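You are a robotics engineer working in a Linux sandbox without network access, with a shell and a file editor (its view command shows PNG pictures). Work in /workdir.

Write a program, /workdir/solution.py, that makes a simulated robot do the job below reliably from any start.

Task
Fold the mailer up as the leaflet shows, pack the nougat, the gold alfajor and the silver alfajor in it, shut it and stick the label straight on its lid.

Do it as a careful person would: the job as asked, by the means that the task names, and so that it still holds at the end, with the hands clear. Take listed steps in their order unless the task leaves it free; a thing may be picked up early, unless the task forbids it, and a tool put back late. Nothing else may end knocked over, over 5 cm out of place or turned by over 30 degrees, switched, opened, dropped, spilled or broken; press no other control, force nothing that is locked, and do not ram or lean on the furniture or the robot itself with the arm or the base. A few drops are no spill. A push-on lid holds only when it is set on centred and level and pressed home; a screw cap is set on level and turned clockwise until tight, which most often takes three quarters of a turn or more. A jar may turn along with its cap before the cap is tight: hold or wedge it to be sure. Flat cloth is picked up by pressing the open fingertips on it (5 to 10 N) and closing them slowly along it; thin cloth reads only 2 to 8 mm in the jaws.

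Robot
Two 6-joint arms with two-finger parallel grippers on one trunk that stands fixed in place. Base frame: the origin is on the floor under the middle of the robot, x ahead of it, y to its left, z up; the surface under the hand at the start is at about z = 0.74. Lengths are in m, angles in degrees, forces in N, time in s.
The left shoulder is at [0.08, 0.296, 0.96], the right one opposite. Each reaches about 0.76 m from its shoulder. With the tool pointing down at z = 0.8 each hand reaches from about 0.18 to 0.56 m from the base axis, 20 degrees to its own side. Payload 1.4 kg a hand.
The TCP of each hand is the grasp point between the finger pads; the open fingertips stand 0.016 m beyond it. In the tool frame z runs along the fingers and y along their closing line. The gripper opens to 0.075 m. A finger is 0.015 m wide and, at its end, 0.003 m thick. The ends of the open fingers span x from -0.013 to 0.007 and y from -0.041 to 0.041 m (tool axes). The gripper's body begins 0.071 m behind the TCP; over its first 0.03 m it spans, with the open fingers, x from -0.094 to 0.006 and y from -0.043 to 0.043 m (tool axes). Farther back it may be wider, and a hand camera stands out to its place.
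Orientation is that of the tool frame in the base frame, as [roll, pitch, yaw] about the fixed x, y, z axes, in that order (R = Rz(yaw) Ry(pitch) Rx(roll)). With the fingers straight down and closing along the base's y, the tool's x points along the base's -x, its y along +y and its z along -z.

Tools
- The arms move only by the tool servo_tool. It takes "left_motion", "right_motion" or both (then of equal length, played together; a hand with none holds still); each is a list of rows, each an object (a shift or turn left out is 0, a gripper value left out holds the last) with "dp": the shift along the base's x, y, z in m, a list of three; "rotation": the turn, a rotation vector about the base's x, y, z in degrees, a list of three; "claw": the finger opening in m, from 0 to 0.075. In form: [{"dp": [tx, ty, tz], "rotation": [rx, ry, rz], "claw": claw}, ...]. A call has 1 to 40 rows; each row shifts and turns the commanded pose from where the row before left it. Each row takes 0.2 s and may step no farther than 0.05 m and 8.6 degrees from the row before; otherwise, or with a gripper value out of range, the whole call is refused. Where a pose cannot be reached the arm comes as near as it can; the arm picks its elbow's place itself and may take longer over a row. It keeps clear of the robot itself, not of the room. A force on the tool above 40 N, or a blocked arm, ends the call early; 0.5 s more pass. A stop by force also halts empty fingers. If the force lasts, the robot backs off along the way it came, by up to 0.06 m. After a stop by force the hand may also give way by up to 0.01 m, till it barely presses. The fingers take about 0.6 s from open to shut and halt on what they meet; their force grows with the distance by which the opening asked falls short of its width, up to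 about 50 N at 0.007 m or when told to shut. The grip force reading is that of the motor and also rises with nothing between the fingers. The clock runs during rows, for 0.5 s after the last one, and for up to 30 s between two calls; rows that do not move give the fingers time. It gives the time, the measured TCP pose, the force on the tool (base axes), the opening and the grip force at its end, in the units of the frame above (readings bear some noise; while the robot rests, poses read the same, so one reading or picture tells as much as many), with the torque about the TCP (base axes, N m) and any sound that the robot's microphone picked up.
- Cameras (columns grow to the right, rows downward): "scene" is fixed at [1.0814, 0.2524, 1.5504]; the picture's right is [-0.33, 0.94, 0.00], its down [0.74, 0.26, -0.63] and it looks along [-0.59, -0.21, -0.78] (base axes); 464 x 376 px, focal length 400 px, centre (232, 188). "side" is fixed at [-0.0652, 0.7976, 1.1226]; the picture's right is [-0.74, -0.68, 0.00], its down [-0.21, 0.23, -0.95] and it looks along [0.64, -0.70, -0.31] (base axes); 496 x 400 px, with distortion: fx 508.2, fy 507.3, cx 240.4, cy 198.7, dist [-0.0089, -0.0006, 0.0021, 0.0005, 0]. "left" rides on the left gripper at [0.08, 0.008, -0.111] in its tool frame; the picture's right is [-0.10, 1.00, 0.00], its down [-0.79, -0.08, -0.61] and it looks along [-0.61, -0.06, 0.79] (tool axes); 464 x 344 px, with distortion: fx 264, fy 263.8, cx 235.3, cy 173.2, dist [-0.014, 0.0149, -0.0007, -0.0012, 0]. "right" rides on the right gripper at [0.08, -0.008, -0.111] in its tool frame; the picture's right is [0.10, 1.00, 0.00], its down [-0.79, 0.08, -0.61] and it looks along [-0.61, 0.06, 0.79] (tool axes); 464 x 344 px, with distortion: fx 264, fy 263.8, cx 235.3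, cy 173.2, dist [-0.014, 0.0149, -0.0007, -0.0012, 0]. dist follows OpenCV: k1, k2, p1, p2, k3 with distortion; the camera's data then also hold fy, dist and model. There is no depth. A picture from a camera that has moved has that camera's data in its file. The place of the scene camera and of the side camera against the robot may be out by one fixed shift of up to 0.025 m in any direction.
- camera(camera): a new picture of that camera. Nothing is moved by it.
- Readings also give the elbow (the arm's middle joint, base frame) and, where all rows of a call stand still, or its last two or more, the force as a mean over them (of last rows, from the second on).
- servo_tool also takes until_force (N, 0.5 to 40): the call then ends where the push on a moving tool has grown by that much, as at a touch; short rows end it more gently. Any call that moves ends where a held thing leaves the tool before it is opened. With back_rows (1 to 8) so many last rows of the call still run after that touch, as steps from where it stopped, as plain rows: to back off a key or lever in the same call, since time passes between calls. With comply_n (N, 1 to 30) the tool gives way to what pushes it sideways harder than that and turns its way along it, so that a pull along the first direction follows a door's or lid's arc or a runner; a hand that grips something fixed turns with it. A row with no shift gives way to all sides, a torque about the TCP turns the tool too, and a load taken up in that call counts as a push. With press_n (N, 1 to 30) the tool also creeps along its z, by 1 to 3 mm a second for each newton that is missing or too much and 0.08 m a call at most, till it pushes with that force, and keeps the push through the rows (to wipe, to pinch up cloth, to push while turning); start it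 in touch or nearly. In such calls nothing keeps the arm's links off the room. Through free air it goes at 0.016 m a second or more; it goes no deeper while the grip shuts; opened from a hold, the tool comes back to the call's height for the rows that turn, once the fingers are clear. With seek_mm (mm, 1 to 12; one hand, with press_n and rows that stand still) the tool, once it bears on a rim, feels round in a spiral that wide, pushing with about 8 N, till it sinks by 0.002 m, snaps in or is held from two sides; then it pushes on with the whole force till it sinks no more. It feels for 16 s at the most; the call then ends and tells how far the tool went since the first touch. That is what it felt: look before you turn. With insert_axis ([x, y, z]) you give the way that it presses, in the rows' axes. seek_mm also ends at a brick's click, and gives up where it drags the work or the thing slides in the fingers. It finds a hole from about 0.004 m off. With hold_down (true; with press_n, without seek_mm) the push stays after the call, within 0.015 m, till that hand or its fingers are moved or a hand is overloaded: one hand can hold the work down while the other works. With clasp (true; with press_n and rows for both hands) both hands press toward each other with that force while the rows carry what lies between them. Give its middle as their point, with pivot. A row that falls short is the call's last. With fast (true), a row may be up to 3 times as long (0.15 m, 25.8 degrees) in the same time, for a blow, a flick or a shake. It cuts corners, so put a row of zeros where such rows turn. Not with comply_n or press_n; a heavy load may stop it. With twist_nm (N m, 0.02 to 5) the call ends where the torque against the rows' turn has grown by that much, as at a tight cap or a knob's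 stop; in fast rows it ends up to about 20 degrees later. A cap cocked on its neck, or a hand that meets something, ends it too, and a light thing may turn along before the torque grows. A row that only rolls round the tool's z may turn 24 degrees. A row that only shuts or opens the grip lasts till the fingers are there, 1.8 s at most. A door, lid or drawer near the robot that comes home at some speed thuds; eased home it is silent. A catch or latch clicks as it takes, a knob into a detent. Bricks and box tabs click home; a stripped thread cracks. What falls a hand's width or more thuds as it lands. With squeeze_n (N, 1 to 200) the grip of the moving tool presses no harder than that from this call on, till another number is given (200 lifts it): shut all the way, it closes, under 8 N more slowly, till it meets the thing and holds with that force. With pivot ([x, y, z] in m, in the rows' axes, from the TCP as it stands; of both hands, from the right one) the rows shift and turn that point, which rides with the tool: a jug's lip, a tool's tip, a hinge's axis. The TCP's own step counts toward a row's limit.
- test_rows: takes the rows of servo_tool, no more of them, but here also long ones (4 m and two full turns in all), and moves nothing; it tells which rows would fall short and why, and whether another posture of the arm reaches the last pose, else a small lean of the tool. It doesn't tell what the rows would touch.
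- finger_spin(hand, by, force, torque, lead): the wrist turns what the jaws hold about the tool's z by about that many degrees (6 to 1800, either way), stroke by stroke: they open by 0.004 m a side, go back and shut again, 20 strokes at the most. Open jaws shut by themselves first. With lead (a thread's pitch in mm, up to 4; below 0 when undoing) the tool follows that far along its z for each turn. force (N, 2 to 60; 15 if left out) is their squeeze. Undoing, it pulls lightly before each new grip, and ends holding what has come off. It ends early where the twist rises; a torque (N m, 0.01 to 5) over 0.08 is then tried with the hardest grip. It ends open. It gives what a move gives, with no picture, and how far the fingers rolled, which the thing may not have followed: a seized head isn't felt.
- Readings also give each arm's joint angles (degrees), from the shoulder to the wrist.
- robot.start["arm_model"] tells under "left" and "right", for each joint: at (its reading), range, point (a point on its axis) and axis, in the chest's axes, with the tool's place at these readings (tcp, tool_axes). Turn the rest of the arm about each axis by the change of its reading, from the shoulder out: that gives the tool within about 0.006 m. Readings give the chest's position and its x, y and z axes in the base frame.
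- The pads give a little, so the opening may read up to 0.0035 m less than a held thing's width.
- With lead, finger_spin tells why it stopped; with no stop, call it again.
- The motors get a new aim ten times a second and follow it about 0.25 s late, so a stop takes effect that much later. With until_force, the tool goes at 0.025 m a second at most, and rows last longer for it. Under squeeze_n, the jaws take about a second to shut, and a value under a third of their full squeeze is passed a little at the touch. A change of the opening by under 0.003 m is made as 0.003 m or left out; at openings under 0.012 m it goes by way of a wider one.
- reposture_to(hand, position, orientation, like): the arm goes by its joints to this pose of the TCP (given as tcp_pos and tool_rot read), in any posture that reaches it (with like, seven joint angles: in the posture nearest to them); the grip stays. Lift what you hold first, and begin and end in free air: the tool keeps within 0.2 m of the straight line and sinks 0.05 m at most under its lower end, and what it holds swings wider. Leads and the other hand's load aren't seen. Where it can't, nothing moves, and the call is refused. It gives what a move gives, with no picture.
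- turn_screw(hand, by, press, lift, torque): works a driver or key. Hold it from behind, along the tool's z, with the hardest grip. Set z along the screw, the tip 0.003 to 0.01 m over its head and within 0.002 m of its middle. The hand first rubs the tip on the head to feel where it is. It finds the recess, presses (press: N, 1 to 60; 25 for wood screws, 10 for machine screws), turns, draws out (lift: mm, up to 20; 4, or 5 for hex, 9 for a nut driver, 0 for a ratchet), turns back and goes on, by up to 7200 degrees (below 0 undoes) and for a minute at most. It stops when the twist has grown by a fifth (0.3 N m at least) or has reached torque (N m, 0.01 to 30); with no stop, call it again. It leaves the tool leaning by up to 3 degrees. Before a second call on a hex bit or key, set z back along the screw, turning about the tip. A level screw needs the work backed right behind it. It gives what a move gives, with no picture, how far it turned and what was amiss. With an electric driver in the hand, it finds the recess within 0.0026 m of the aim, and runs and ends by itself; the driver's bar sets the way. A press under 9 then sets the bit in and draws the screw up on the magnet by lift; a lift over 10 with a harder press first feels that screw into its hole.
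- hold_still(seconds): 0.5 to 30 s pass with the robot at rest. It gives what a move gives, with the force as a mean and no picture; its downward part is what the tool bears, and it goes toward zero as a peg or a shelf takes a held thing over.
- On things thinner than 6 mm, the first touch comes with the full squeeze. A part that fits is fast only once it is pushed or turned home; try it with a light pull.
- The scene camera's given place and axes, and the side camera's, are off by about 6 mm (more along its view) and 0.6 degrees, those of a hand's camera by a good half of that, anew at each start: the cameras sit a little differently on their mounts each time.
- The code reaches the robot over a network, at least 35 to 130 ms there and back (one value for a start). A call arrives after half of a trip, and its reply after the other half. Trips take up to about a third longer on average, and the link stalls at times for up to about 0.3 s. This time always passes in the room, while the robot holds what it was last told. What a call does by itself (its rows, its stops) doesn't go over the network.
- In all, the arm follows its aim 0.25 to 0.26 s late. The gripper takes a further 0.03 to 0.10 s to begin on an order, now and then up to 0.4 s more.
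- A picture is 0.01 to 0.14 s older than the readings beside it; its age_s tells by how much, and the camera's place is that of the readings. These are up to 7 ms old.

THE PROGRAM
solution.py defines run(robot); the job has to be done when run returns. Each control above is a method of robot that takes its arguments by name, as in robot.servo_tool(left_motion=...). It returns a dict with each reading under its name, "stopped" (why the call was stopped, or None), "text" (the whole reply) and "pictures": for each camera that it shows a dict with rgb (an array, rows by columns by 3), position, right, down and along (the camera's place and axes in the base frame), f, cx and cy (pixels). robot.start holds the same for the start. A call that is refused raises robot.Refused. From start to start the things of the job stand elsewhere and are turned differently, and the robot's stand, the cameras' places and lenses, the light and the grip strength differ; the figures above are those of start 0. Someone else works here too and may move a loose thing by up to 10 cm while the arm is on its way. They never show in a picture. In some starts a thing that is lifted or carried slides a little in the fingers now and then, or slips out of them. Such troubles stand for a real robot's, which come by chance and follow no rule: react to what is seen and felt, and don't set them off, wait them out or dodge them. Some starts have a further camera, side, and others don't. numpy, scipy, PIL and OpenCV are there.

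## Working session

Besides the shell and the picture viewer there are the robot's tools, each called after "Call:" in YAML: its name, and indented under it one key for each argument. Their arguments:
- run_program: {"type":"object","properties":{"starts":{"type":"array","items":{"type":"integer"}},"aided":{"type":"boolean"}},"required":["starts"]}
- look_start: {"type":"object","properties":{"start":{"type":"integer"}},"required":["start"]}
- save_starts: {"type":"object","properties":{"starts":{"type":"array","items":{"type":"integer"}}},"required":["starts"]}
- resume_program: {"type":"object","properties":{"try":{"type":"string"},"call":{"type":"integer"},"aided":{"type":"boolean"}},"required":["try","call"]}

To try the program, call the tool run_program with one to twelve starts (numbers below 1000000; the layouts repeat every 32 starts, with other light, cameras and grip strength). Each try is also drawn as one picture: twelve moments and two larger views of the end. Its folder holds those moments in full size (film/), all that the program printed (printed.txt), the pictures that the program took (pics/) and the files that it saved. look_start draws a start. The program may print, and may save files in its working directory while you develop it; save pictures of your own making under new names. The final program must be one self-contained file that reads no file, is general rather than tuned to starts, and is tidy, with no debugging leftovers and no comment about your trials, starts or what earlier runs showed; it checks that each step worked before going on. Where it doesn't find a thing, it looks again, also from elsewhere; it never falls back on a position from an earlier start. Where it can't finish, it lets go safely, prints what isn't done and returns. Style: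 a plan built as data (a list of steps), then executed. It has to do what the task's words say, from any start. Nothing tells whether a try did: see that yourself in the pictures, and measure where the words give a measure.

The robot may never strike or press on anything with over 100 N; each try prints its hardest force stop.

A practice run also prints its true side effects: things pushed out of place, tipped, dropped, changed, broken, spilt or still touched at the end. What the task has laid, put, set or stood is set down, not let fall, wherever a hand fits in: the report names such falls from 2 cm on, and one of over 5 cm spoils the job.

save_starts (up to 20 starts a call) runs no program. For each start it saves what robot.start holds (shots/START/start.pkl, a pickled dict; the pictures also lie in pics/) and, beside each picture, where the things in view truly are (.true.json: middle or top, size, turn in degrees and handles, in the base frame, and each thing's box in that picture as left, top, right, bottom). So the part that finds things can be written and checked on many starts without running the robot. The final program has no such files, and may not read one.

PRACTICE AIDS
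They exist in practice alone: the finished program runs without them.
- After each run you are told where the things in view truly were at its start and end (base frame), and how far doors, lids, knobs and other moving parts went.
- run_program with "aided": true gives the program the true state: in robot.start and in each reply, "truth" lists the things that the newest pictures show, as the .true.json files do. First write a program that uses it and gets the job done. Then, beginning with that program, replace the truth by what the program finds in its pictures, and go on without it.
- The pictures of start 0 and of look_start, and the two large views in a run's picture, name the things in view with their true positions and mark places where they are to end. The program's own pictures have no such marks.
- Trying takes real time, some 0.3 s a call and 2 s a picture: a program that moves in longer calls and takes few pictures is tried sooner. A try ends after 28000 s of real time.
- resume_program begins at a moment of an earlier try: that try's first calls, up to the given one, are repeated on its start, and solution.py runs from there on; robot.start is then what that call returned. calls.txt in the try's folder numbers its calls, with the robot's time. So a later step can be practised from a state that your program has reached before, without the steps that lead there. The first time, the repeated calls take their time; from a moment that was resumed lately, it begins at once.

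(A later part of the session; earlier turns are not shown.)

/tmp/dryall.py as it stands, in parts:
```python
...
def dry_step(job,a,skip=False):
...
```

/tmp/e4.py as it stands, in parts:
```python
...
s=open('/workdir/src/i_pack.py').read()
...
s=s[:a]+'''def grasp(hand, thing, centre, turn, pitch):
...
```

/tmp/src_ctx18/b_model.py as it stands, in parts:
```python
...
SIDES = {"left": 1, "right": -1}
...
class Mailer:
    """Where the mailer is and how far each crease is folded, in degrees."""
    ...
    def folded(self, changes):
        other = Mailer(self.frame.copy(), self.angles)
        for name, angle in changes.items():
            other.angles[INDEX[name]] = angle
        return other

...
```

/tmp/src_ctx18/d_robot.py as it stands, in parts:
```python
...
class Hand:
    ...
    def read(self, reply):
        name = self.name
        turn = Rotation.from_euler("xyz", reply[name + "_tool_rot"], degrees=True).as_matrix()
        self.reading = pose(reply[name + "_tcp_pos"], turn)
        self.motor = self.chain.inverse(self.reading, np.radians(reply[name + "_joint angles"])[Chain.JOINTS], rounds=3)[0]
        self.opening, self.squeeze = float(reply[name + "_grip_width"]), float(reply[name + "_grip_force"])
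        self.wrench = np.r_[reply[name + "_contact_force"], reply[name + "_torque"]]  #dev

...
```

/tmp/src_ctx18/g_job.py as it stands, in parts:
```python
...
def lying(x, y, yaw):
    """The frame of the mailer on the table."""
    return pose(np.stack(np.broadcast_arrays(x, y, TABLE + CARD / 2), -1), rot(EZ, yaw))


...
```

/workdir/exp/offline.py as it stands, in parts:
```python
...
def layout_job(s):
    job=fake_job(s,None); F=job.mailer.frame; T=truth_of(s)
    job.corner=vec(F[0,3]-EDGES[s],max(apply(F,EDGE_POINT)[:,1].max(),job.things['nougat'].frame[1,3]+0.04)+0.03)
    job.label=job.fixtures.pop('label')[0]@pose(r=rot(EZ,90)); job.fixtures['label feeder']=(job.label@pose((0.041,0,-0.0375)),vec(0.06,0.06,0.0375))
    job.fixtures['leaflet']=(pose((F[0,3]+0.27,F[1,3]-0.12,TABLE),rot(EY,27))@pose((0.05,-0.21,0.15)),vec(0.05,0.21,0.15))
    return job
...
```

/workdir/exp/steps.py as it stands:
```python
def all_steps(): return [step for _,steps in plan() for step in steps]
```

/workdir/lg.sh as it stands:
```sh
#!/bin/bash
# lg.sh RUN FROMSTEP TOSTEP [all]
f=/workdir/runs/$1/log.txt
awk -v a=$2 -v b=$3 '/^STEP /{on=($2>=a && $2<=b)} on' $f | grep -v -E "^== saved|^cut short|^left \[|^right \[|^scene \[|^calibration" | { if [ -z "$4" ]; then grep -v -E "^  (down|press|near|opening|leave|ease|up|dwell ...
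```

```bash
cd /workdir; grep -c "cut short" runs/076_start*/log.txt; awk '/^STEP /{on=($2==32)} on' runs/076_start243/log.txt | grep "cut short\|miss \|would meet" | cut -c1-200 | head -5; ./lg.sh 076_start222 27 30 all | grep -v "test_rows\|^  key" | cut -c1-170 | head -130
```

```text
runs/076_start192/log.txt:1
runs/076_start195/log.txt:1
runs/076_start198/log.txt:3
runs/076_start201/log.txt:0
runs/076_start203/log.txt:1
runs/076_start205/log.txt:0
runs/076_start215/log.txt:2
runs/076_start222/log.txt:1
runs/076_start229/log.txt:3
runs/076_start243/log.txt:4
runs/076_start251/log.txt:1
runs/076_start255/log.txt:2
STEP 27 Move
shift 0.7 0.1 [ 0.43  0.01 -4.  ]
STEP 28 Drag
PLAN Pick nougat ['left'] worst 34.32 1 turn=88.3 pitch=30.1 call 481
PLAN Drag nougat ['left', array([-0.1642,  0.044 ,  0.    ])] worst 0.01 1 turn=65.5 lean=53.3 call 481
  seek nougat 0.52 [0.779 0.159] 74 err [ 4. -0.] 0
miss left 0.0059 [ 7. 89. 21. 15. 87. 63.]
  near    l off[3 1 7] F[ 0.9 -0.2 -0. ] noug[0.772, 0.15, 0.748] M[0.433, -0.002] -5
miss left 0.0063 [ 7. 90. 21. 14. 87. 63.]
miss left 0.0063 [ 7. 90. 21. 14. 87. 63.]
  press   l off[ 1 0 -4] F[-2.2 0.6 -2.6] noug[0.773, 0.15, 0.748] M[0.433, -0.002] -5
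miss left 0.0063 [ 7. 90. 21. 14. 87. 63.]
  drag    l off[-13  2 -18] F[-0.3 -0.2 -2.3]  noug[0.771, 0.15, 0.748] M[0.433, -0.002] -5
  leave   l off[ 0 -1 -1] F[-0.  0.2 0.2]  noug[0.771, 0.15, 0.748] M[0.433, -0.002] -5
  seek nougat 0.56 [0.776 0.159] 74 err [ 2. -1.] 0
PLAN Pick nougat ['left'] worst 36.56 1 turn=37.6 pitch=28.5 call 498
PLAN Drag nougat ['left', array([-0.1642,  0.044 ,  0.    ])] worst 0.01 1 turn=58.1 lean=58.2 call 498
  seek nougat 0.40 [0.766 0.132] 69 err [ -8. -27.] -5
PLAN Drag nougat ['left', array([-0.1642,  0.044 ,  0.    ])] worst 0.02 1 turn=58.1 lean=56.6 call 503
  seek nougat 0.33 [0.769 0.132] 68 err [ -6. -27.] -5
  seek nougat 0.56 [0.772 0.163] 73 err [-3.  4.] -1
PLAN Drag nougat ['left', array([-0.1642,  0.044 ,  0.    ])] worst 0.02 1 turn=62.5 lean=55.6 call 527
  seek nougat 0.40 [0.768 0.134] 70 err [ -7. -25.] -4
PLAN Drag nougat ['left', array([-0.1642,  0.044 ,  0.    ])] worst 0.00 1 turn=60.5 lean=56.6 call 532
  seek nougat 0.25 [0.764 0.12 ] 69 err [-10. -39.] -5
  seek nougat 0.56 [0.772 0.163] 73 err [-3.  4.] -1
UNFINISHED 28 things do not stay where they were seen
STEP 27 Move
 L err -1.0 0.0 -0.4 Rt 94/91 Ri 94/89
shift 0.5 0.2 [ 0.42  0.01 -4.  ]
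STEP 28 Drag
PLAN Pick nougat ['left'] worst 35.06 1 turn=26 pitch=33 call 559
PLAN Drag nougat ['left', array([-0.1642,  0.044 ,  0.    ])] worst 0.00 1 turn=58.2 lean=56.1 call 559
  seek nougat 0.39 [0.767 0.135] 70 err [ -7. -24.] -4
PLAN Drag nougat ['left', array([-0.1642,  0.044 ,  0.    ])] worst 0.04 1 turn=61.5 lean=56.3 call 564
  seek nougat 0.25 [0.763 0.12 ] 69 err [-11. -39.] -5
  seek nougat 0.56 [0.771 0.164] 75 err [-3.  4.] 1
PLAN Drag nougat ['left', array([-0.1642,  0.044 ,  0.    ])] worst 0.05 1 turn=59.5 lean=55.9 call 588
  seek nougat 0.40 [0.767 0.132] 69 err [ -7. -27.] -5
PLAN Drag nougat ['left', array([-0.1642,  0.044 ,  0.    ])] worst 0.02 1 turn=60.2 lean=56.6 call 593
  seek nougat 0.57 [0.778 0.159] 74 err [3. 0.] 0
UNFINISHED 28 things do not stay where they were seen
STEP 27 Move
 L err -0.6 0.0 -0.4 Rt 95/91 Ri 94/89
shift 0.5 0.2 [ 0.43  0.   -4.  ]
STEP 28 Drag
PLAN Pick nougat ['left'] worst 36.78 1 turn=57.1 pitch=28.8 call 603
PLAN Drag nougat ['left', array([-0.1642,  0.044 ,  0.    ])] worst 0.03 1 turn=54.3 lean=59.1 call 603
  seek nougat 0.39 [0.768 0.137] 70 err [ -6. -22.] -3
  near    l off[-4 1 -8] F[-0.5 -0.  0.2] noug[0.771, 0.15, 0.748] M[0.433, -0.002] -5
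  press   l off[-1 -1 -3] F[-1.1 0.4 -3. ] noug[0.771, 0.15, 0.748] M[0.433, -0.002] -5
  drag    l off[-12  2 -18] F[-0.2 -0.2 -2.5]  noug[0.766, 0.15, 0.748] M[0.433, -0.002] -5
  leave   l off[ 0 0 -2] F[-0.2 0.2 0.1]  noug[0.766, 0.15, 0.748] M[0.433, -0.002] -5
  seek nougat 0.48 [0.779 0.159] 70 err [10.  0.] 0
PLAN Pick nougat ['left'] worst 35.18 1 turn=58.9 pitch=38 call 617
PLAN Drag nougat ['left', array([-0.1642,  0.044 ,  0.    ])] worst 0.10 1 turn=55 lean=59.5 call 617
  seek nougat 0.39 [0.761 0.135] 69 err [ -8. -24.] -1
PLAN Drag nougat ['left', array([-0.1642,  0.044 ,  0.    ])] worst 0.08 1 turn=62.5 lean=53.9 call 622
  seek nougat 0.26 [0.763 0.124] 68 err [ -6. -36.] -2
  seek nougat 0.56 [0.768 0.162] 70 err [-2.  3.] -0
PLAN Drag nougat ['left', array([-0.1642,  0.044 ,  0.    ])] worst 0.01 1 turn=60.8 lean=54.4 call 646
  seek nougat 0.40 [0.761 0.135] 69 err [ -9. -24.] -1
PLAN Drag nougat ['left', array([-0.1642,  0.044 ,  0.    ])] worst 0.01 1 turn=54.8 lean=54.8 call 651
  seek nougat 0.52 [0.774 0.159] 70 err [5. 0.] 0
miss left 0.002 [ 7. 89. 21. 15. 87. 53.]
  near    l off[-2 0 -2] F[ 0.1 -0.2 -0.7] noug[0.766, 0.15, 0.748] M[0.433, -0.002] -5
miss left 0.0023 [ 7. 90. 21. 14. 87. 53.]
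miss left 0.0023 [ 7. 90. 21. 14. 87. 53.]
  press   l off[-1 0 -3] F[-1.2 0.2 -3.9] noug[0.766, 0.15, 0.748] M[0.433, -0.002] -5
miss left 0.0023 [ 7. 90. 21. 14. 87. 53.]
  drag    l off[-12  2 -18] F[-1.3 0.2 -1.6]  noug[0.766, 0.15, 0.748] M[0.433, -0.002] -5
  leave   l off[-1 1 -2] F[ 1.2 -0.2 -0.5]  noug[0.766, 0.15, 0.748] M[0.433, -0.002] -5
  seek nougat 0.50 [0.775 0.16 ] 69 err [6. 1.] -1
PLAN Pick nougat ['left'] worst 33.96 1 turn=55.4 pitch=38 call 665
PLAN Drag nougat ['left', array([-0.1642,  0.044 ,  0.    ])] worst 0.00 1 turn=55.4 lean=57.9 call 665
  seek nougat 0.40 [0.761 0.136] 69 err [ -8. -23.] -1
  near    l off[ 0 0 -8] F[-3.5 1.1 2.4] noug[0.766, 0.15, 0.748] M[0.433, -0.002] -5
  press   l off[-1 -1 -3] F[-1.1 0.5 -2.9] noug[0.766, 0.15, 0.748] M[0.433, -0.002] -5
  drag    l off[-11  1 -18] F[-1.5 0.2 -1.1]  noug[0.763, 0.15, 0.748] M[0.433, -0.002] -5
  leave   l off[-1 0 -4] F[-0.1 0.2 0.6]  noug[0.763, 0.15, 0.748] M[0.433, -0.002] -5
  seek nougat 0.48 [0.777 0.161] 69 err [11.  2.] 1
PLAN Pick nougat ['left'] worst 34.24 1 turn=0.991 pitch=38 call 679
PLAN Drag nougat ['left', array([-0.1642,  0.044 ,  0.    ])] worst 0.04 1 turn=55.2 lean=58.6 call 679
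  seek nougat 0.40 [0.758 0.136] 69 err [ -8. -23.] 1
PLAN Drag nougat ['left', array([-0.1642,  0.044 ,  0.    ])] worst 0.02 1 turn=51.8 lean=54 call 684
  seek nougat 0.26 [0.757 0.123] 68 err [ -9. -36.] 0
  seek nougat 0.56 [0.765 0.162] 69 err [-1.  3.] 1
PLAN Drag nougat ['left', array([-0.1642,  0.044 ,  0.    ])] worst 0.00 1 turn=62.1 lean=53.3 call 708
  seek nougat 0.53 [0.766 0.158] 69 err [-0. -1.] 1
  near    l off[-2 0 -3] F[-0.4 0.1 0.2] noug[0.763, 0.15, 0.748] M[0.433, -0.002] -5
  press   l off[ 1 -1 -3] F[-2.1 0.7 -1.8] noug[0.763, 0.15, 0.748] M[0.433, -0.002] -5
  drag    l off[-11  2 -18] F[-1.5 0.3 -0.7]  noug[0.761, 0.151, 0.748] M[0.433, -0.002] -5
  leave   l off[ 0 1 -4] F[0.1 0.1 0.6]  noug[0.761, 0.151, 0.748] M[0.433, -0.002] -5
  seek nougat 0.56 [0.767 0.161] 68 err [3. 1.] 0
PLAN Pick nougat ['left'] worst 31.99 1 turn=107 pitch=38 call 722
PLAN Drag nougat ['left', array([-0.1642,  0.044 ,  0.    ])] worst 0.01 1 turn=60.7 lean=54.2 call 722
  seek nougat 0.40 [0.757 0.134] 65 err [ -8. -26.] -3
PLAN Drag nougat ['left', array([-0.1642,  0.044 ,  0.    ])] worst 0.06 1 turn=50.6 lean=54 call 727
  seek nougat 0.21 [0.754 0.123] 68 err [-10. -37.] 0
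  seek nougat 0.55 [0.762 0.163] 68 err [-2.  3.] 1
PLAN Drag nougat ['left', array([-0.1642,  0.044 ,  0.    ])] worst 0.00 1 turn=63.8 lean=52 call 751
  seek nougat 0.52 [0.764 0.158] 68 err [-0. -2.] 0
  near    l off[ 2 -2 2] F[-0.4 0.3 2.2] noug[0.761, 0.151, 0.748] M[0.433, -0.002] -5
  press   l off[-2 -1 -3] F[-0.2 0.2 -3.5] noug[0.761, 0.15, 0.748] M[0.433, -0.002] -5
   [761 servo_tool] stopped in row 10 (left hand): the force on the tool passed its limit at 40 N (the readings are from after the stop); the commanded pose is now the me
  drag    l off[ 0 -1 0] F[ 5.1 -1.6 -5.7] noug[0.761, 0.15, 0.748] M[0.433, -0.002] -5
  leave   l off[ 0 -1 -3] F[-1.  0.6 1.3]  noug[0.761, 0.15, 0.748] M[0.433, -0.002] -5
  seek nougat 0.55 [0.768 0.161] 68 err [3. 2.] 0
PLAN Pick nougat ['left'] worst 32.17 1 turn=57.7 pitch=38 call 767
PLAN Drag nougat ['left', array([-0.1642,  0.044 ,  0.    ])] worst 0.00 1 turn=59.1 lean=54.8 call 767
  seek nougat 0.39 [0.756 0.133] 65 err [ -8. -26.] -3
PLAN Drag nougat ['left', array([-0.1472,  0.085 ,  0.    ])] worst 0.02 1 turn=66.6 lean=51.8 call 772
  seek nougat 0.51 [0.767 0.159] 68 err [ 3. -0.] 0
  near    l off[3 0 2] F[-1.  0.4 1.8] noug[0.761, 0.15, 0.748] M[0.433, -0.002] -5
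  press   l off[ 3 1 -3] F[-2.6 0.8 -1.1] noug[0.761, 0.15, 0.748] M[0.433, -0.002] -5
  drag    l off[-11  2 -17] F[-1.8 0.6 -1.1]  noug[0.751, 0.153, 0.748] M[0.433, -0.002] -5
  leave   l off[ 1 0 -2] F[0.2 0.2 0.4]  noug[0.751, 0.153, 0.748] M[0.433, -0.002] -5
  seek nougat 0.50 [0.756 0.163] 68 err [2. 1.] -1
PLAN Pick nougat ['left'] worst 29.89 1 turn=110 pitch=38 call 786
UNFINISHED 28 the step Drag did not work
STEP 27 Move
 L err -0.6 -0.1 -0.4 Rt 95/91 Ri 94/89
shift 0.5 0.2 [ 0.43  0.   -4.  ]
STEP 28 Drag
PLAN Pick nougat ['left'] worst 29.89 1 turn=-3.02 pitch=38 call 791
PLAN Drag nougat ['left', array([-0.1472,  0.085 ,  0.    ])] worst 0.00 1 turn=-100 lean=43.8 call 791
  seek nougat 0.38 [0.753 0.163] 69 err [-1.  1.] 0
  near    l off[-3 -2 -4] F[ 0.6 0.2 -0.1] noug[0.751, 0.153, 0.748] M[0.433, -0.002] -5
  press   l off[-1 -1 -2] F[-0.3 0.2 -3.1] noug[0.752, 0.153, 0.748] M[0.433, -0.002] -5
  drag    l off[-1 1 -3] F[-2.4 0.7 -2.5]  noug[0.615, 0.237, 0.748] M[0.433, -0.002] -5
```

```bash
cd /workdir; cat > /tmp/drags.py <<'EOF'
import re,glob,sys
for f in sorted(glob.glob('/workdir/runs/*/log.txt')):
    L=open(f).read().split('\n'); plan=None; p0=None; n=0
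    for l in L:
        if l.startswith('PLAN Drag'): plan=l
        m=re.match(r'\s+(near|drag)\s.*?(noug|gold|silv)\w*\[([-0-9.]+), ([-0-9.]+)',l)
        if m and plan:
            p=(float(m.group(3)),float(m.group(4)))
            if m.group(1)=='near': p0=p
            elif p0:
                d=((p[0]-p0[0])**2+(p[1]-p0[1])**2)**.5; n+=1
                if n<8 or d>0.02: print(f.split('/')[-2],m.group(2),p0,'moved %.3f'%d,re.sub(r'.*array\(\[(.*?),  ?0\. *\]\).*(turn=\S+ lean=\S+).*',r'\1 \2',plan),re.search(r'off\[.*?\] F\[.*?\]',l).group(0))
                p0=None
        if l.startswith('STEP') and 'Drag' not in l: plan=None
EOF
python3 /tmp/drags.py | cut -c1-170; cat src/b_model.py | sed -n 95,143p; grep -n "FINGER_SECTIONS =" -A3 src/*.py; grep -n "def facing" -A6 src/*.py; grep -n "LOOKS = " -A8 src/c_wares.py
```

```text
073_start162 noug (0.713, 0.381) moved 0.107 PLAN Drag nougat ['left'] cost 0.00 worst 0.00 1 turn=95 lean=35 call 440 off[-2 -1 -1] F[-0.7 -0.1 -4.3]
073_start162 noug (0.605, 0.375) moved 0.119 PLAN Drag nougat ['left'] cost 0.00 worst 0.00 1 turn=-13.9 lean=35 call 454 off[-5 0 -2] F[-1.2 -0.4 -4.1]
073_start162 silv (0.643, -0.093) moved 0.116 PLAN Drag silver alfajor ['right'] cost 6.38 worst 1.17 1 turn=-69.5 lean=26.3 call 538 off[-4 -1 -2] F[-0.7 1.2 -4.2]
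073_start168 noug (0.787, 0.315) moved 0.002 PLAN Drag nougat ['left'] cost 0.08 worst 0.01 1 turn=100 lean=50 call 436 off[-10 -4 -17] F[-0.7 0.3 -1.9]
073_start168 noug (0.785, 0.314) moved 0.070 PLAN Drag nougat ['left'] cost 0.13 worst 0.00 1 turn=-100 lean=54.7 call 450 off[-12  3 -17] F[-1.1 -0.4 -2.1]
073_start168 noug (0.715, 0.314) moved 0.120 PLAN Drag nougat ['left'] cost 0.00 worst 0.00 1 turn=-97 lean=35 call 463 off[-2 2 -2] F[-1.9 -0.5 -2.7]
073_start173 noug (0.735, 0.351) moved 0.094 PLAN Drag nougat ['left'] cost 0.00 worst 0.00 1 turn=-89 lean=35 call 384 off[ 1 -2 3] F[-2.2 0.2 -4.2]
075_start193 noug (0.612, 0.329) moved 0.041 -0.04,  0.   turn=-25.3 lean=35 off[-4 0 -3] F[-1.8 -0.3 -3.2]
075_start194 noug (0.713, 0.381) moved 0.144 -0.17,  0.   turn=100 lean=35 off[-1 -1 -2] F[-1.8 -0.2 -3.3]
075_start194 silv (0.643, -0.093) moved 0.046 -0.  , -0.17 turn=62.9 lean=27.6 off[-14 -15 -18] F[-0.1 -0.2 -0.7]
075_start194 silv (0.641, -0.139) moved 0.035 -0.044 , -0.1642 turn=-52.5 lean=25.1 off[-16 -11 -18] F[ 0.3 -0.4 -1.2]
075_start194 silv (0.632, -0.173) moved 0.038 -0.044 , -0.1642 turn=-49.2 lean=23.8 off[-14 -12 -18] F[-0. -0.4 -0.9]
075_start194 silv (0.622, -0.21) moved 0.029 -0.0311, -0.1159 turn=-48.5 lean=22.6 off[-15 -11 -18] F[ 0.1 -0.6 -0.4]
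075_start194 silv (0.613, -0.238) moved 0.036 -0.06  , -0.1039 turn=4.22 lean=24.4 off[-21 -11 -18] F[-0.1 0.1 0.3]
075_start197 noug (0.694, 0.323) moved 0.107 -0.12,  0.   turn=49.5 lean=35 off[-4 -2 -1] F[-1.2 0.1 -4.6]
075_start202 noug (0.684, 0.225) moved 0.168 -0.17,  0.   turn=39.8 lean=36.2 off[-5 -1 -5] F[-2.3 0.2 -1.8]
076_start198 noug (0.746, 0.279) moved 0.043 -0.1642,  0.044  turn=100 lean=37.5 off[-14 -5 -15] F[-1.3 0.6 -1.9]
076_start198 noug (0.71, 0.286) moved 0.025 -0.1642,  0.044  turn=-92.5 lean=35 off[-15 -5 -14] F[-0.1 0.8 -3.8]
076_start198 noug (0.686, 0.292) moved 0.169 -0.1642,  0.044  turn=100 lean=35 off[-1 -4 -1] F[-2.7 0.6 -2.2]
076_start201 noug (0.718, 0.327) moved 0.165 -0.17,  0.   turn=100 lean=35 off[ 1 -2 -1] F[-3.5 0.2 -1.6]
076_start203 noug (0.569, 0.258) moved 0.038 -0.0346,  0.02   turn=-12.5 lean=35 off[-2 0 -3] F[-2.  0.8 -2.3]
076_start203 gold (0.24, -0.184) moved 0.000 0.0693, 0.04   turn=-90.5 lean=10 off[ 8 1 -1] F[-0.  0.1 -0.4]
076_start203 gold (0.24, -0.184) moved 0.000 0.12, 0.   turn=-91.2 lean=10 off[ 7 -2 -2] F[ 0.  0.1 -0.8]
076_start203 gold (0.24, -0.184) moved 0.000 0.044 , 0.1642 turn=-92 lean=10 off[ 0 3 -3] F[-0.1 -0.1 0.3]
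076_start203 gold (0.24, -0.184) moved 0.000 0.12, 0.   turn=-91.4 lean=10 off[ 7 -2 -2] F[ 0.2 0. -0.4]
076_start203 gold (0.24, -0.184) moved 0.001 0.044 , 0.1642 turn=-92 lean=10 off[-1 2 -3] F[-0. -0. -0.1]
076_start203 gold (0.241, -0.183) moved 0.000 0.044 , 0.1642 turn=-91.7 lean=10 off[-1 2 -3] F[-0.2 -0.1 0.2]
076_start205 noug (0.735, 0.351) moved 0.147 -0.17,  0.   turn=100 lean=35 off[-5 -1 3] F[ 2.4 -0. -8. ]
076_start222 noug (0.772, 0.15) moved 0.001 -0.1642,  0.044  turn=65.5 lean=53.3 off[-13  2 -18] F[-0.3 -0.2 -2.3]
076_start222 noug (0.771, 0.15) moved 0.005 -0.1642,  0.044  turn=54.3 lean=59.1 off[-12  2 -18] F[-0.2 -0.2 -2.5]
076_start222 noug (0.766, 0.15) moved 0.000 -0.1642,  0.044  turn=54.8 lean=54.8 off[-12  2 -18] F[-1.3 0.2 -1.6]
076_start222 noug (0.766, 0.15) moved 0.003 -0.1642,  0.044  turn=55.4 lean=57.9 off[-11  1 -18] F[-1.5 0.2 -1.1]
076_start222 noug (0.763, 0.15) moved 0.002 -0.1642,  0.044  turn=62.1 lean=53.3 off[-11  2 -18] F[-1.5 0.3 -0.7]
076_start222 noug (0.761, 0.151) moved 0.001 -0.1642,  0.044  turn=63.8 lean=52 off[ 0 -1 0] F[ 5.1 -1.6 -5.7]
076_start222 noug (0.761, 0.15) moved 0.010 -0.1472,  0.085  turn=66.6 lean=51.8 off[-11  2 -17] F[-1.8 0.6 -1.1]
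076_start222 noug (0.751, 0.153) moved 0.160 -0.1472,  0.085  turn=-100 lean=43.8 off[-1 1 -3] F[-2.4 0.7 -2.5]
076_start222 noug (0.615, 0.237) moved 0.080 -0.0693, -0.04   turn=25.2 lean=35 off[-2 -1 -2] F[-1.3 -0.8 -2.9]
076_start222 noug (0.545, 0.199) moved 0.038 -0.04,  0.   turn=55.2 lean=35 off[-2 0 -3] F[-2.4 0.3 -2.5]
076_start229 noug (0.694, 0.323) moved 0.105 -0.12,  0.   turn=13.8 lean=35 off[-2 0 -1] F[-1.3 0.1 -3.9]
076_start229 noug (0.589, 0.325) moved 0.040 -0.04,  0.   turn=38.8 lean=35 off[-3 0 -2] F[-0.7 0.1 -4.4]
076_start229 noug (0.549, 0.326) moved 0.040 -0.04,  0.   turn=-10.5 lean=35 off[-3 -1 -1] F[-1.1 0. -4.4]
076_start229 noug (0.509, 0.325) moved 0.040 -0.02  ,  0.0346 turn=-13.8 lean=35 off[-4 2 -1] F[-0.3 1.4 -4.2]
076_start243 noug (0.726, 0.246) moved 0.163 -0.1642,  0.044  turn=100 lean=35 off[-4 -3 -1] F[-1.6 0.3 -3.1]
076_start243 gold (0.238, -0.167) moved 0.000 0.0693, 0.04   turn=-90 lean=10 off[8 3 0] F[-0.1 -0.3 -0.1]
076_start243 gold (0.238, -0.167) moved 0.000 0.044 , 0.1642 turn=-92.2 lean=10 off[ 1 4 -1] F[ 0.2 0.3 -0.9]
076_start243 gold (0.238, -0.167) moved 0.000 0.044 , 0.1642 turn=-93.4 lean=10 off[ 0 4 -2] F[ 0.3 0.1 -0.6]
076_start243 gold (0.238, -0.167) moved 0.000 0.044 , 0.1642 turn=-93.5 lean=10 off[ 1 5 -1] F[ 0.2 0.2 -0.8]
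076_start243 gold (0.238, -0.167) moved 0.000 0.044 , 0.1642 turn=-93.5 lean=10 off[ 0 4 -2] F[ 0.1 0. -0.2]
076_start243 gold (0.238, -0.167) moved 0.000 0.044 , 0.1642 turn=-93.5 lean=10 off[ 0 4 -3] F[ 0. -0.2 0.3]
076_start251 noug (0.636, 0.274) moved 0.119 -0.1159, -0.0311 turn=18.1 lean=35 off[-6 2 0] F[ 0.3 -1.1 -6.5]
076_start255 noug (0.73, 0.266) moved 0.160 -0.17,  0.   turn=-100 lean=35 off[-1 2 -2] F[-2. -0.5 -2.6]
                points.append([*(a + (b - a) * (k + 0.5) / count), 0])
                normals.append([sense * along[1], -sense * along[0], 0])
    return np.array(owner), np.array(points), np.array(normals)


EDGE_OWNER, EDGE_POINT, EDGE_NORMAL = outline_samples()


class Mailer:
    """Where the mailer is and how far each crease is folded, in degrees."""

    def __init__(self, frame, angles=None):
        self.frame = frame
        self.angles = np.zeros(len(NAMES)) if angles is None else np.array(angles, float)

    def __getitem__(self, name):
        return self.angles[INDEX[name]]

    def folded(self, changes):
        other = Mailer(self.frame.copy(), self.angles)
        for name, angle in changes.items():
            other.angles[INDEX[name]] = angle
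        return other

    def moved(self, motion):
        return Mailer(motion @ self.frame, self.angles)

    def poses(self):
        """For each panel, the transform from the flat blank into the base frame."""
        out = [self.frame]
        for i in range(1, len(NAMES)):
            out.append(out[PARENT[i]] @ turn_about(CREASE_POINT[i], CREASE_AXIS[i], self.angles[i]))
        return np.array(out)

    def point(self, panel, u, v, w=0.0):
        return apply(self.poses()[INDEX[panel]], (u, v, w))


def cast(poses, eye, targets):
    """For rays from the eye through the targets: the first panel met (-1 for none) and how far along."""
    first, reach = np.full(len(targets), -1), np.full(len(targets), np.inf)
    for i, panel in enumerate(poses):
        origin = (eye - panel[:3, 3]) @ panel[:3, :3]
        rays = (targets - eye) @ panel[:3, :3]
        t = -origin[2] / np.where(np.abs(rays[:, 2]) < 1e-9, 1e-9, rays[:, 2])
        cell = np.clip(np.round((origin[:2] + t[:, None] * rays[:, :2] - MAP_ORIGIN) / MAP_STEP), 0, (880, 980)).astype(int)
        hit = (PANEL_MAP[cell[:, 1], cell[:, 0]] == i) & (t > 0) & (t < reach)
        first[hit], reach[hit] = i, t[hit]
    return first, reach
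src/c_vision.py:10:FINGER_SECTIONS = [(0.016, -0.007, 0.007, 0.003), (-0.011, -0.028, 0.007, 0.007), (-0.045, -0.056, 0.008, 0.020),
src/c_vision.py-11-                   (-0.064, -0.098, 0.008, 0.024), (-0.080, -0.098, 0.008, 0.024)]
src/c_vision.py-12-
src/c_vision.py-13-
src/e_calib.py:5:def facing(heading, pitch=0.0, roll=0.0):
src/e_calib.py-6-    """Tool axes: the camera looks toward heading; pitch swings the fingers that way, roll to its left."""
src/e_calib.py-7-    return rot(EZ, heading) @ rot(EY, np.negative(pitch)) @ rot(EX, roll) @ DOWN
src/e_calib.py-8-
src/e_calib.py-9-
src/e_calib.py-10-def bearing(hand, point):
src/e_calib.py-11-    """The direction in which the hand's arm stretches to reach a point."""
17:LOOKS = {"label": Look(vec(LABEL_LENGTH, LABEL_WIDTH, 0) / 2, rectangle(LABEL_LENGTH, LABEL_WIDTH), 0.075, "white", "white", "dark", range(-60, 61, 12)),
18-         "nougat": Look(vec(0.0425, 0.02, 0.008), rectangle(0.085, 0.04), 0.016, "red", "red", "bare", range(-90, 90, 15)),
19-         "gold alfajor": Look(vec(0.0275, 0.0275, 0.009), DISC * 0.025, 0.018, "grey", "yellow", "bare", (0,)),
20-         "silver alfajor": Look(vec(0.0275, 0.0275, 0.009), DISC * 0.025, 0.018, "grey", "grey", "bare", (0,))}
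21-
22-
23-def ramp(value, low, high):
24-    return np.clip((value - low) / (high - low), 0, 1)
25-
```

```bash
cd /workdir; ./lg.sh 076_start195 1 16 | grep -v "test_rows" | cut -c1-170 | head -120
```

```text
STEP 1 Survey
  seek label 0.83 [ 0.568 -0.327] 7 err [ 5. -2.] -0
  seek nougat 0.67 [0.595 0.241] 2 err [-2.  5.] 1
  seek gold alfajor 0.58 [ 0.442 -0.231] 0 err [ 4. -2.] -0
  seek silver alfajor 0.56 [ 0.555 -0.455] 0 err [ 6. -3.] -0
bounds [0.325 0.375] [ 0.72 -0.03]
STEP 2 Slide
slide 5.9 4.1 [ 0.41   0.085 -8.   ]
PLAN Slide  ['left'] worst 0.00 1 heading=-12.4 pitch=9.99 u=0.0199 call 44
 L err 0.1 -0.3 -0.1
  drag    l off[-2 1 1] F[-1.6 -1.8 -7.1]  M[0.429, 0.078] -11
 L err 0.2 -0.6 0.3
slide 4.5 4.1 [ 0.41   0.085 -8.   ]
STEP 3 Calibrate
STEP 4 Slide
slide 4.5 4.1 [ 0.41   0.085 -8.   ]
STEP 5 Pry
PLAN Pry right back ear ['right', -1, 38] worst 0.03 7 side=-0.425 along=0.0835 pitch=11.6 end pitch=39.7 call 56
 L err 0.6 -0.3 0.2
 L err 1.3 -0.4 0.3 Rbe 3/4
PLAN Pry right back ear ['right', -1, 38] worst 0.03 7 side=-0.0597 along=0.0822 pitch=10.5 end pitch=38.8 call 73
 L err 1.2 -0.2 0.2 Rbe 4/4
 L err 0.8 0.1 0.6 Rbe 4/4
PLAN Pry right back ear ['right', -1, 38] worst 0.02 7 side=0.2 along=0.083 pitch=11.9 end pitch=40 call 85
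 L err 0.8 0.2 0.6 Rbe 4/4
 L err 1.0 0.2 0.4 Rbe 20/21
PLAN Pry right back ear ['left', -1, 56] worst 0.08 3 side=0.22 along=0.0764 pitch=14 end pitch=2.03 call 102
 L err 1.7 -3.1 0.9 Rbe 22/21
 L err 0.8 -0.9 -0.0 Rbe 40/45
PLAN Pry right back ear ['left', -1, 56] worst 0.08 3 side=1 along=0.0769 pitch=14 end pitch=1.91 call 121
 L err 2.2 -2.7 1.2 Rbe 41/43
 L err 2.6 -3.8 0.8 Rbe 72/70
STEP 6 Carry
PLAN Carry right back ear ['left', 1, 22] worst 0.25 3 u=0.0882 v=-0.102 aim=68 call 138
 L err 0.7 -0.9 0.1 Rbe 72/70
 L err 1.7 -0.9 0.4 Rbe 30/30
PLAN Carry right back ear ['left', 1, 22] worst 0.39 3 u=0.0786 v=-0.104 aim=45.4 call 150
 L err 1.2 -2.0 0.5 Rbe 30/30
   [162 servo_tool] left hand out of reach, approached as far as the arm can: row 1 (row 1: the arm can't take that pose from this posture; short by 0.0 m and 5.0 degrees
 L err 0.4 -0.5 0.8 Rbe 86/82
STEP 7 Pry
PLAN Pry left back ear ['left', 1, 56] worst 0.00 1 side=1 along=0.0843 pitch=4.38 end pitch=18.3 call 168
 L err 2.7 -1.1 0.6
 L err 0.4 -1.9 0.2 Lbe 26/29
PLAN Pry left back ear ['left', 1, 56] worst 0.00 1 side=-0.293 along=0.0838 pitch=4.6 end pitch=20 call 187
 L err 0.4 -0.9 0.2 Lbe 26/29
 L err 11.2 -3.0 0.2 Lbe 42/39
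STEP 8 Carry
PLAN Carry left back ear ['left', -1, 22] worst 0.25 2 u=0.0877 v=0.102 aim=-68 call 204
 L err 1.5 -1.7 0.4 Lbe 41/39
 L err 0.8 -0.8 1.0
STEP 9 Slide
slide 6.5 4.1 [ 0.41   0.085 -8.   ]
STEP 10 Pry
PLAN Pry front ['left', -1, 48] worst 0.62 1 side=-0.96 along=0.0584 pitch=2.16 end pitch=40 call 220
 L err -0.1 -0.7 0.9
 L err 0.9 -1.1 1.0 f 21/20
PLAN Pry front ['right', 1, 48] worst 0.00 3 side=-0.504 along=0.0408 pitch=1.81 end pitch=21.5 call 235
 L err 0.2 -0.1 0.9 f 21/20
 L err 0.1 -0.2 -0.0 f 45/44
STEP 11 Carry
PLAN Carry front ['right', -1, 22] worst 0.33 2 u=-0.098 v=-0.00232 aim=36.6 call 254
 L err 0.1 -0.3 -0.1 f 45/44
 L err -0.9 1.0 -0.2 f 86/82
STEP 12 Slide
slide 9.8 3.1 [ 0.41  0.1  -8.  ]
STEP 13 Carry
PLAN Carry left front ear ['left', -1, 0] worst 0.25 2 u=-0.104 v=0.113 aim=-13 call 270
 L err -1.3 -0.0 0.4
 L err 1.5 -0.9 0.2 Lbe 87/82
STEP 14 Carry
PLAN Carry right front ear ['left', 1, 0] worst 0.25 3 u=-0.104 v=-0.11 aim=-6.84 call 291
 L err 0.9 -0.4 -0.2 Rbe 86/82
 L err 1.3 -0.1 -0.2
STEP 15 Hold
PLAN Hold  ['right'] worst 0.00 1 call 313
 L err 0.9 0.4 -0.2
STEP 16 Carry
PLAN Carry left back ear ['left', -1, 0] worst 1.44 2 u=0.0908 v=0.11 aim=-81.6 call 322
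  key fold ['left'] [(0.0, 0), (0.0, 0), (1.44, 56), (0.0, 0)] ['l:trunk']
PLAN Carry left back ear ['left', -1, 0] worst 1.45 2 u=0.0903 v=0.11 aim=-81.6 call 322
  key fold ['left'] [(0.0, 0), (0.0, 0), (1.45, 56), (0.0, 0)] ['l:trunk']
UNFINISHED 16 the hands cannot get at it
STEP 15 Hold
  release r off[-1 0 -2] F[0.2 0. 0.9] Rlidw0 M[0.451, 0.063] -19
 L err 0.7 0.4 0.6
 L err 0.9 -0.2 0.8
PLAN Hold  ['right'] worst 0.00 1 call 333
 L err 0.4 -0.1 0.7
STEP 16 Carry
PLAN Carry left back ear ['left', -1, 0] worst 1.43 2 u=0.0924 v=0.11 aim=-81.1 call 340
  key fold ['left'] [(0.0, 0), (0.0, 0), (1.43, 56), (0.0, 0)] ['l:trunk']
PLAN Carry left back ear ['left', -1, 0] worst 1.43 2 u=0.0923 v=0.11 aim=-81.2 call 340
  key fold ['left'] [(0.0, 0), (0.0, 0), (1.43, 56), (0.0, 0)] ['l:trunk']
UNFINISHED 16 the hands cannot get at it
STEP 15 Hold
  release r off[1 0 0] F[-0.  0.3 0.8] Rlidw0 M[0.451, 0.063] -19
 L err 0.6 0.0 0.7
 L err 0.9 -0.3 0.8
PLAN Hold  ['right'] worst 0.00 1 call 351
 L err 0.6 0.2 0.7
STEP 16 Carry
PLAN Carry left back ear ['left', -1, 0] worst 1.44 2 u=0.092 v=0.11 aim=-81.1 call 358
  key fold ['left'] [(0.0, 0), (0.0, 0), (1.44, 56), (0.0, 0)] ['l:trunk']
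PLAN Carry left back ear ['left', -1, 0] worst 1.43 2 u=0.0933 v=0.11 aim=-80.8 call 358
  key fold ['left'] [(0.0, 0), (0.0, 0), (1.43, 56), (0.0, 0)] ['l:trunk']
UNFINISHED 16 the hands cannot get at it
STEP 15 Hold
  release r off[ 0 -1 0] F[0.1 0.4 0.4] Rlidw0 M[0.451, 0.063] -19
 L err 0.7 -0.0 0.8
 L err 0.8 -0.2 0.8
PLAN Hold  ['right'] worst 0.00 1 call 369
 L err 0.5 -0.1 0.7
STEP 16 Carry
PLAN Carry left back ear ['left', -1, 0] worst 1.46 2 u=0.092 v=0.11 aim=-81 call 376
  key fold ['left'] [(0.0, 0), (0.0, 0), (1.46, 56), (0.0, 0)] ['l:trunk']
PLAN Carry left back ear ['left', -1, 0] worst 1.45 2 u=0.0919 v=0.11 aim=-81.1 call 376
  key fold ['left'] [(0.0, 0), (0.0, 0), (1.45, 56), (0.0, 0)] ['l:trunk']
UNFINISHED 16 the hands cannot get at it
   label {'centre': [0.574, -0.336, 0.815], 'size': [0.055, 0.085, 0.0], 'yaw': -83.0, 'tilt': 0, 'foot_top_z': [0.814, 0.816]} [0.0181, 0.0]
```

```bash
cd /workdir; cat exp/offline.py | head -60; cat > /tmp/dryplace.py <<'EOF'
exec(open('/tmp/dryall.py').read().split("if __name__=='__main__':\n  skip")[0])
VERB=9
S=all_steps()
for x,y,yaw in [(0.41,0.085,-8),(0.42,0.075,-11),(0.43,0.07,-12),(0.40,0.07,-8),(0.40,0.06,0),(0.42,0.06,0),(0.44,0.08,-8),(0.41,0.11,-8),(0.44,0.11,-12)]:
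    job=layout_job(3); S=all_steps(); job.things.pop('nougat')
    job.mailer=Mailer(lying(x,y,yaw)).folded({'front':83,**{s+' '+e+' ear':83 for s in SIDES for e in('front','back')}})
    print((x,y,yaw),[dry_step(job,a) for a in S[15:20]],flush=True)
EOF
timeout 550 python3 /tmp/dryplace.py
```

```text
exec(open('/workdir/dev.py').read()); exec(open('/workdir/exp/steps.py').read())
def fake_job(s,x=0.39):
    st=start_of(s); T=truth_of(s)
    class R: start=st; Refused=Exception
    rig=Rig(R()); job=Job(rig); job.mailer=Mailer(true_pose(T['mailer'])); true_fixtures(job,T)
    if x: job.mailer.frame[0,3]=x
    return job
EDGES=[.112,.112,.104,.1,.11,.132,.126,.18,.166,.166,.202,.146,.206,.118,.162,.116,.13,.148,.13,.1,.106,.148,.132,.134,.178,.152,.136,.138,.19,.13,.124,.142]
def layout_job(s):
    job=fake_job(s,None); F=job.mailer.frame; T=truth_of(s)
    job.corner=vec(F[0,3]-EDGES[s],max(apply(F,EDGE_POINT)[:,1].max(),job.things['nougat'].frame[1,3]+0.04)+0.03)
    job.label=job.fixtures.pop('label')[0]@pose(r=rot(EZ,90)); job.fixtures['label feeder']=(job.label@pose((0.041,0,-0.0375)),vec(0.06,0.06,0.0375))
    job.fixtures['leaflet']=(pose((F[0,3]+0.27,F[1,3]-0.12,TABLE),rot(EY,27))@pose((0.05,-0.21,0.15)),vec(0.05,0.21,0.15))
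    return job
def dry(job,first,last,STEPS=None):
    out=[]
    for k,a in enumerate((STEPS or all_steps())[:last]):
        if k<4: continue
        if isinstance(a,Release): job.kept.remove(job.rig.hands[a.side]); continue
        if k<first and isinstance(a,(Pry,Carry)) and not getattr(a,'keep',0):
            job.mailer=job.mailer.folded({a.panel:a.enough+4}) if isinstance(a,Pry) else a.rest(job.mailer); continue
        w=0
        for n in range(3):
            worst,p,way=job.plan(a); sc=a.script(job,p,*way); w=max(w,worst)
            for m in sc:
                if m.phase=='later': continue
                job.mailer=m.mailer
                for h,st in m.stops.items(): h.motor=h.solve(st.tool)[0]; h.goal=st.tool; h.claw=float(st.claw); h.load=st.load(); h.touch=st.touch
            if getattr(a,'keep',0) or isinstance(a,(Keep,Hold)): job.kept.append(way[0])
            if isinstance(a,Roll) or a.done(job): break
        out.append((k,w,way[0].name[0]))
    return out
def dry2(job,acts):
    class R: n=0
    if job.rig.robot is None: job.rig.robot=R()
    for a in acts:
        if isinstance(a,Release): job.kept.remove(job.rig.hands[a.side]); continue
        worst,p,way=job.plan(a)
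        for m in a.script(job,p,*way):
            if m.phase=='later': continue
            job.mailer=m.mailer
            for h,st in m.stops.items(): h.motor=h.solve(st.tool)[0]-h.offset; h.goal=st.tool; h.claw=float(st.claw); h.load=st.load(); h.touch=st.touch
        if getattr(a,'keep',0) or isinstance(a,(Keep,Hold)): job.kept.append(way[0])
if __name__=='__main__':
  first,last=map(int,sys.argv[1].split(':'))
  for s in map(int,sys.argv[2:]):
    job=fake_job(s); print('start',s,job.mailer.frame[:2,3],round(yaw_of(job.mailer.frame)))
    dry(job,first,last)
(0.41, 0.085, -8) ['Holdr 0.00', 'Carryl 0.57', 'Carryl 0.88', None, 'Rollr 1.09!']
(0.42, 0.075, -11) ['Holdr 0.00', 'Carryl 0.82', 'Carryl 0.99', None, 'Rollr 1.21!']
(0.43, 0.07, -12) ['Holdr 0.00', 'Carryl 1.12!', 'Carryl 1.07!', None, 'Rollr 1.28!']
(0.4, 0.07, -8) ['Holdr 0.00', 'Carryl 0.50', 'Carryl 0.85', None, 'Rollr 1.05!']
(0.4, 0.06, 0) ['Holdr 0.00', 'Carryl 0.35', 'Carryl 0.74', None, 'Rollr 0.93']
(0.42, 0.06, 0) ['Holdr 0.00', 'Carryl 0.49', 'Carryl 0.86', None, 'Rollr 1.07!']
(0.44, 0.08, -8) ['Holdr 0.00', 'Carryl 1.08!', 'Carryl 1.06!', None, 'Rollr 1.27!']
(0.41, 0.11, -8) ['Holdr 0.00', 'Carryl 0.49', 'Carryl 0.85', None, 'Rollr 1.06!']
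(0.44, 0.11, -12) ['Holdr 0.00', 'Carryl 1.10!', 'Carryl 1.07!', None, 'Rollr 1.28!']
```

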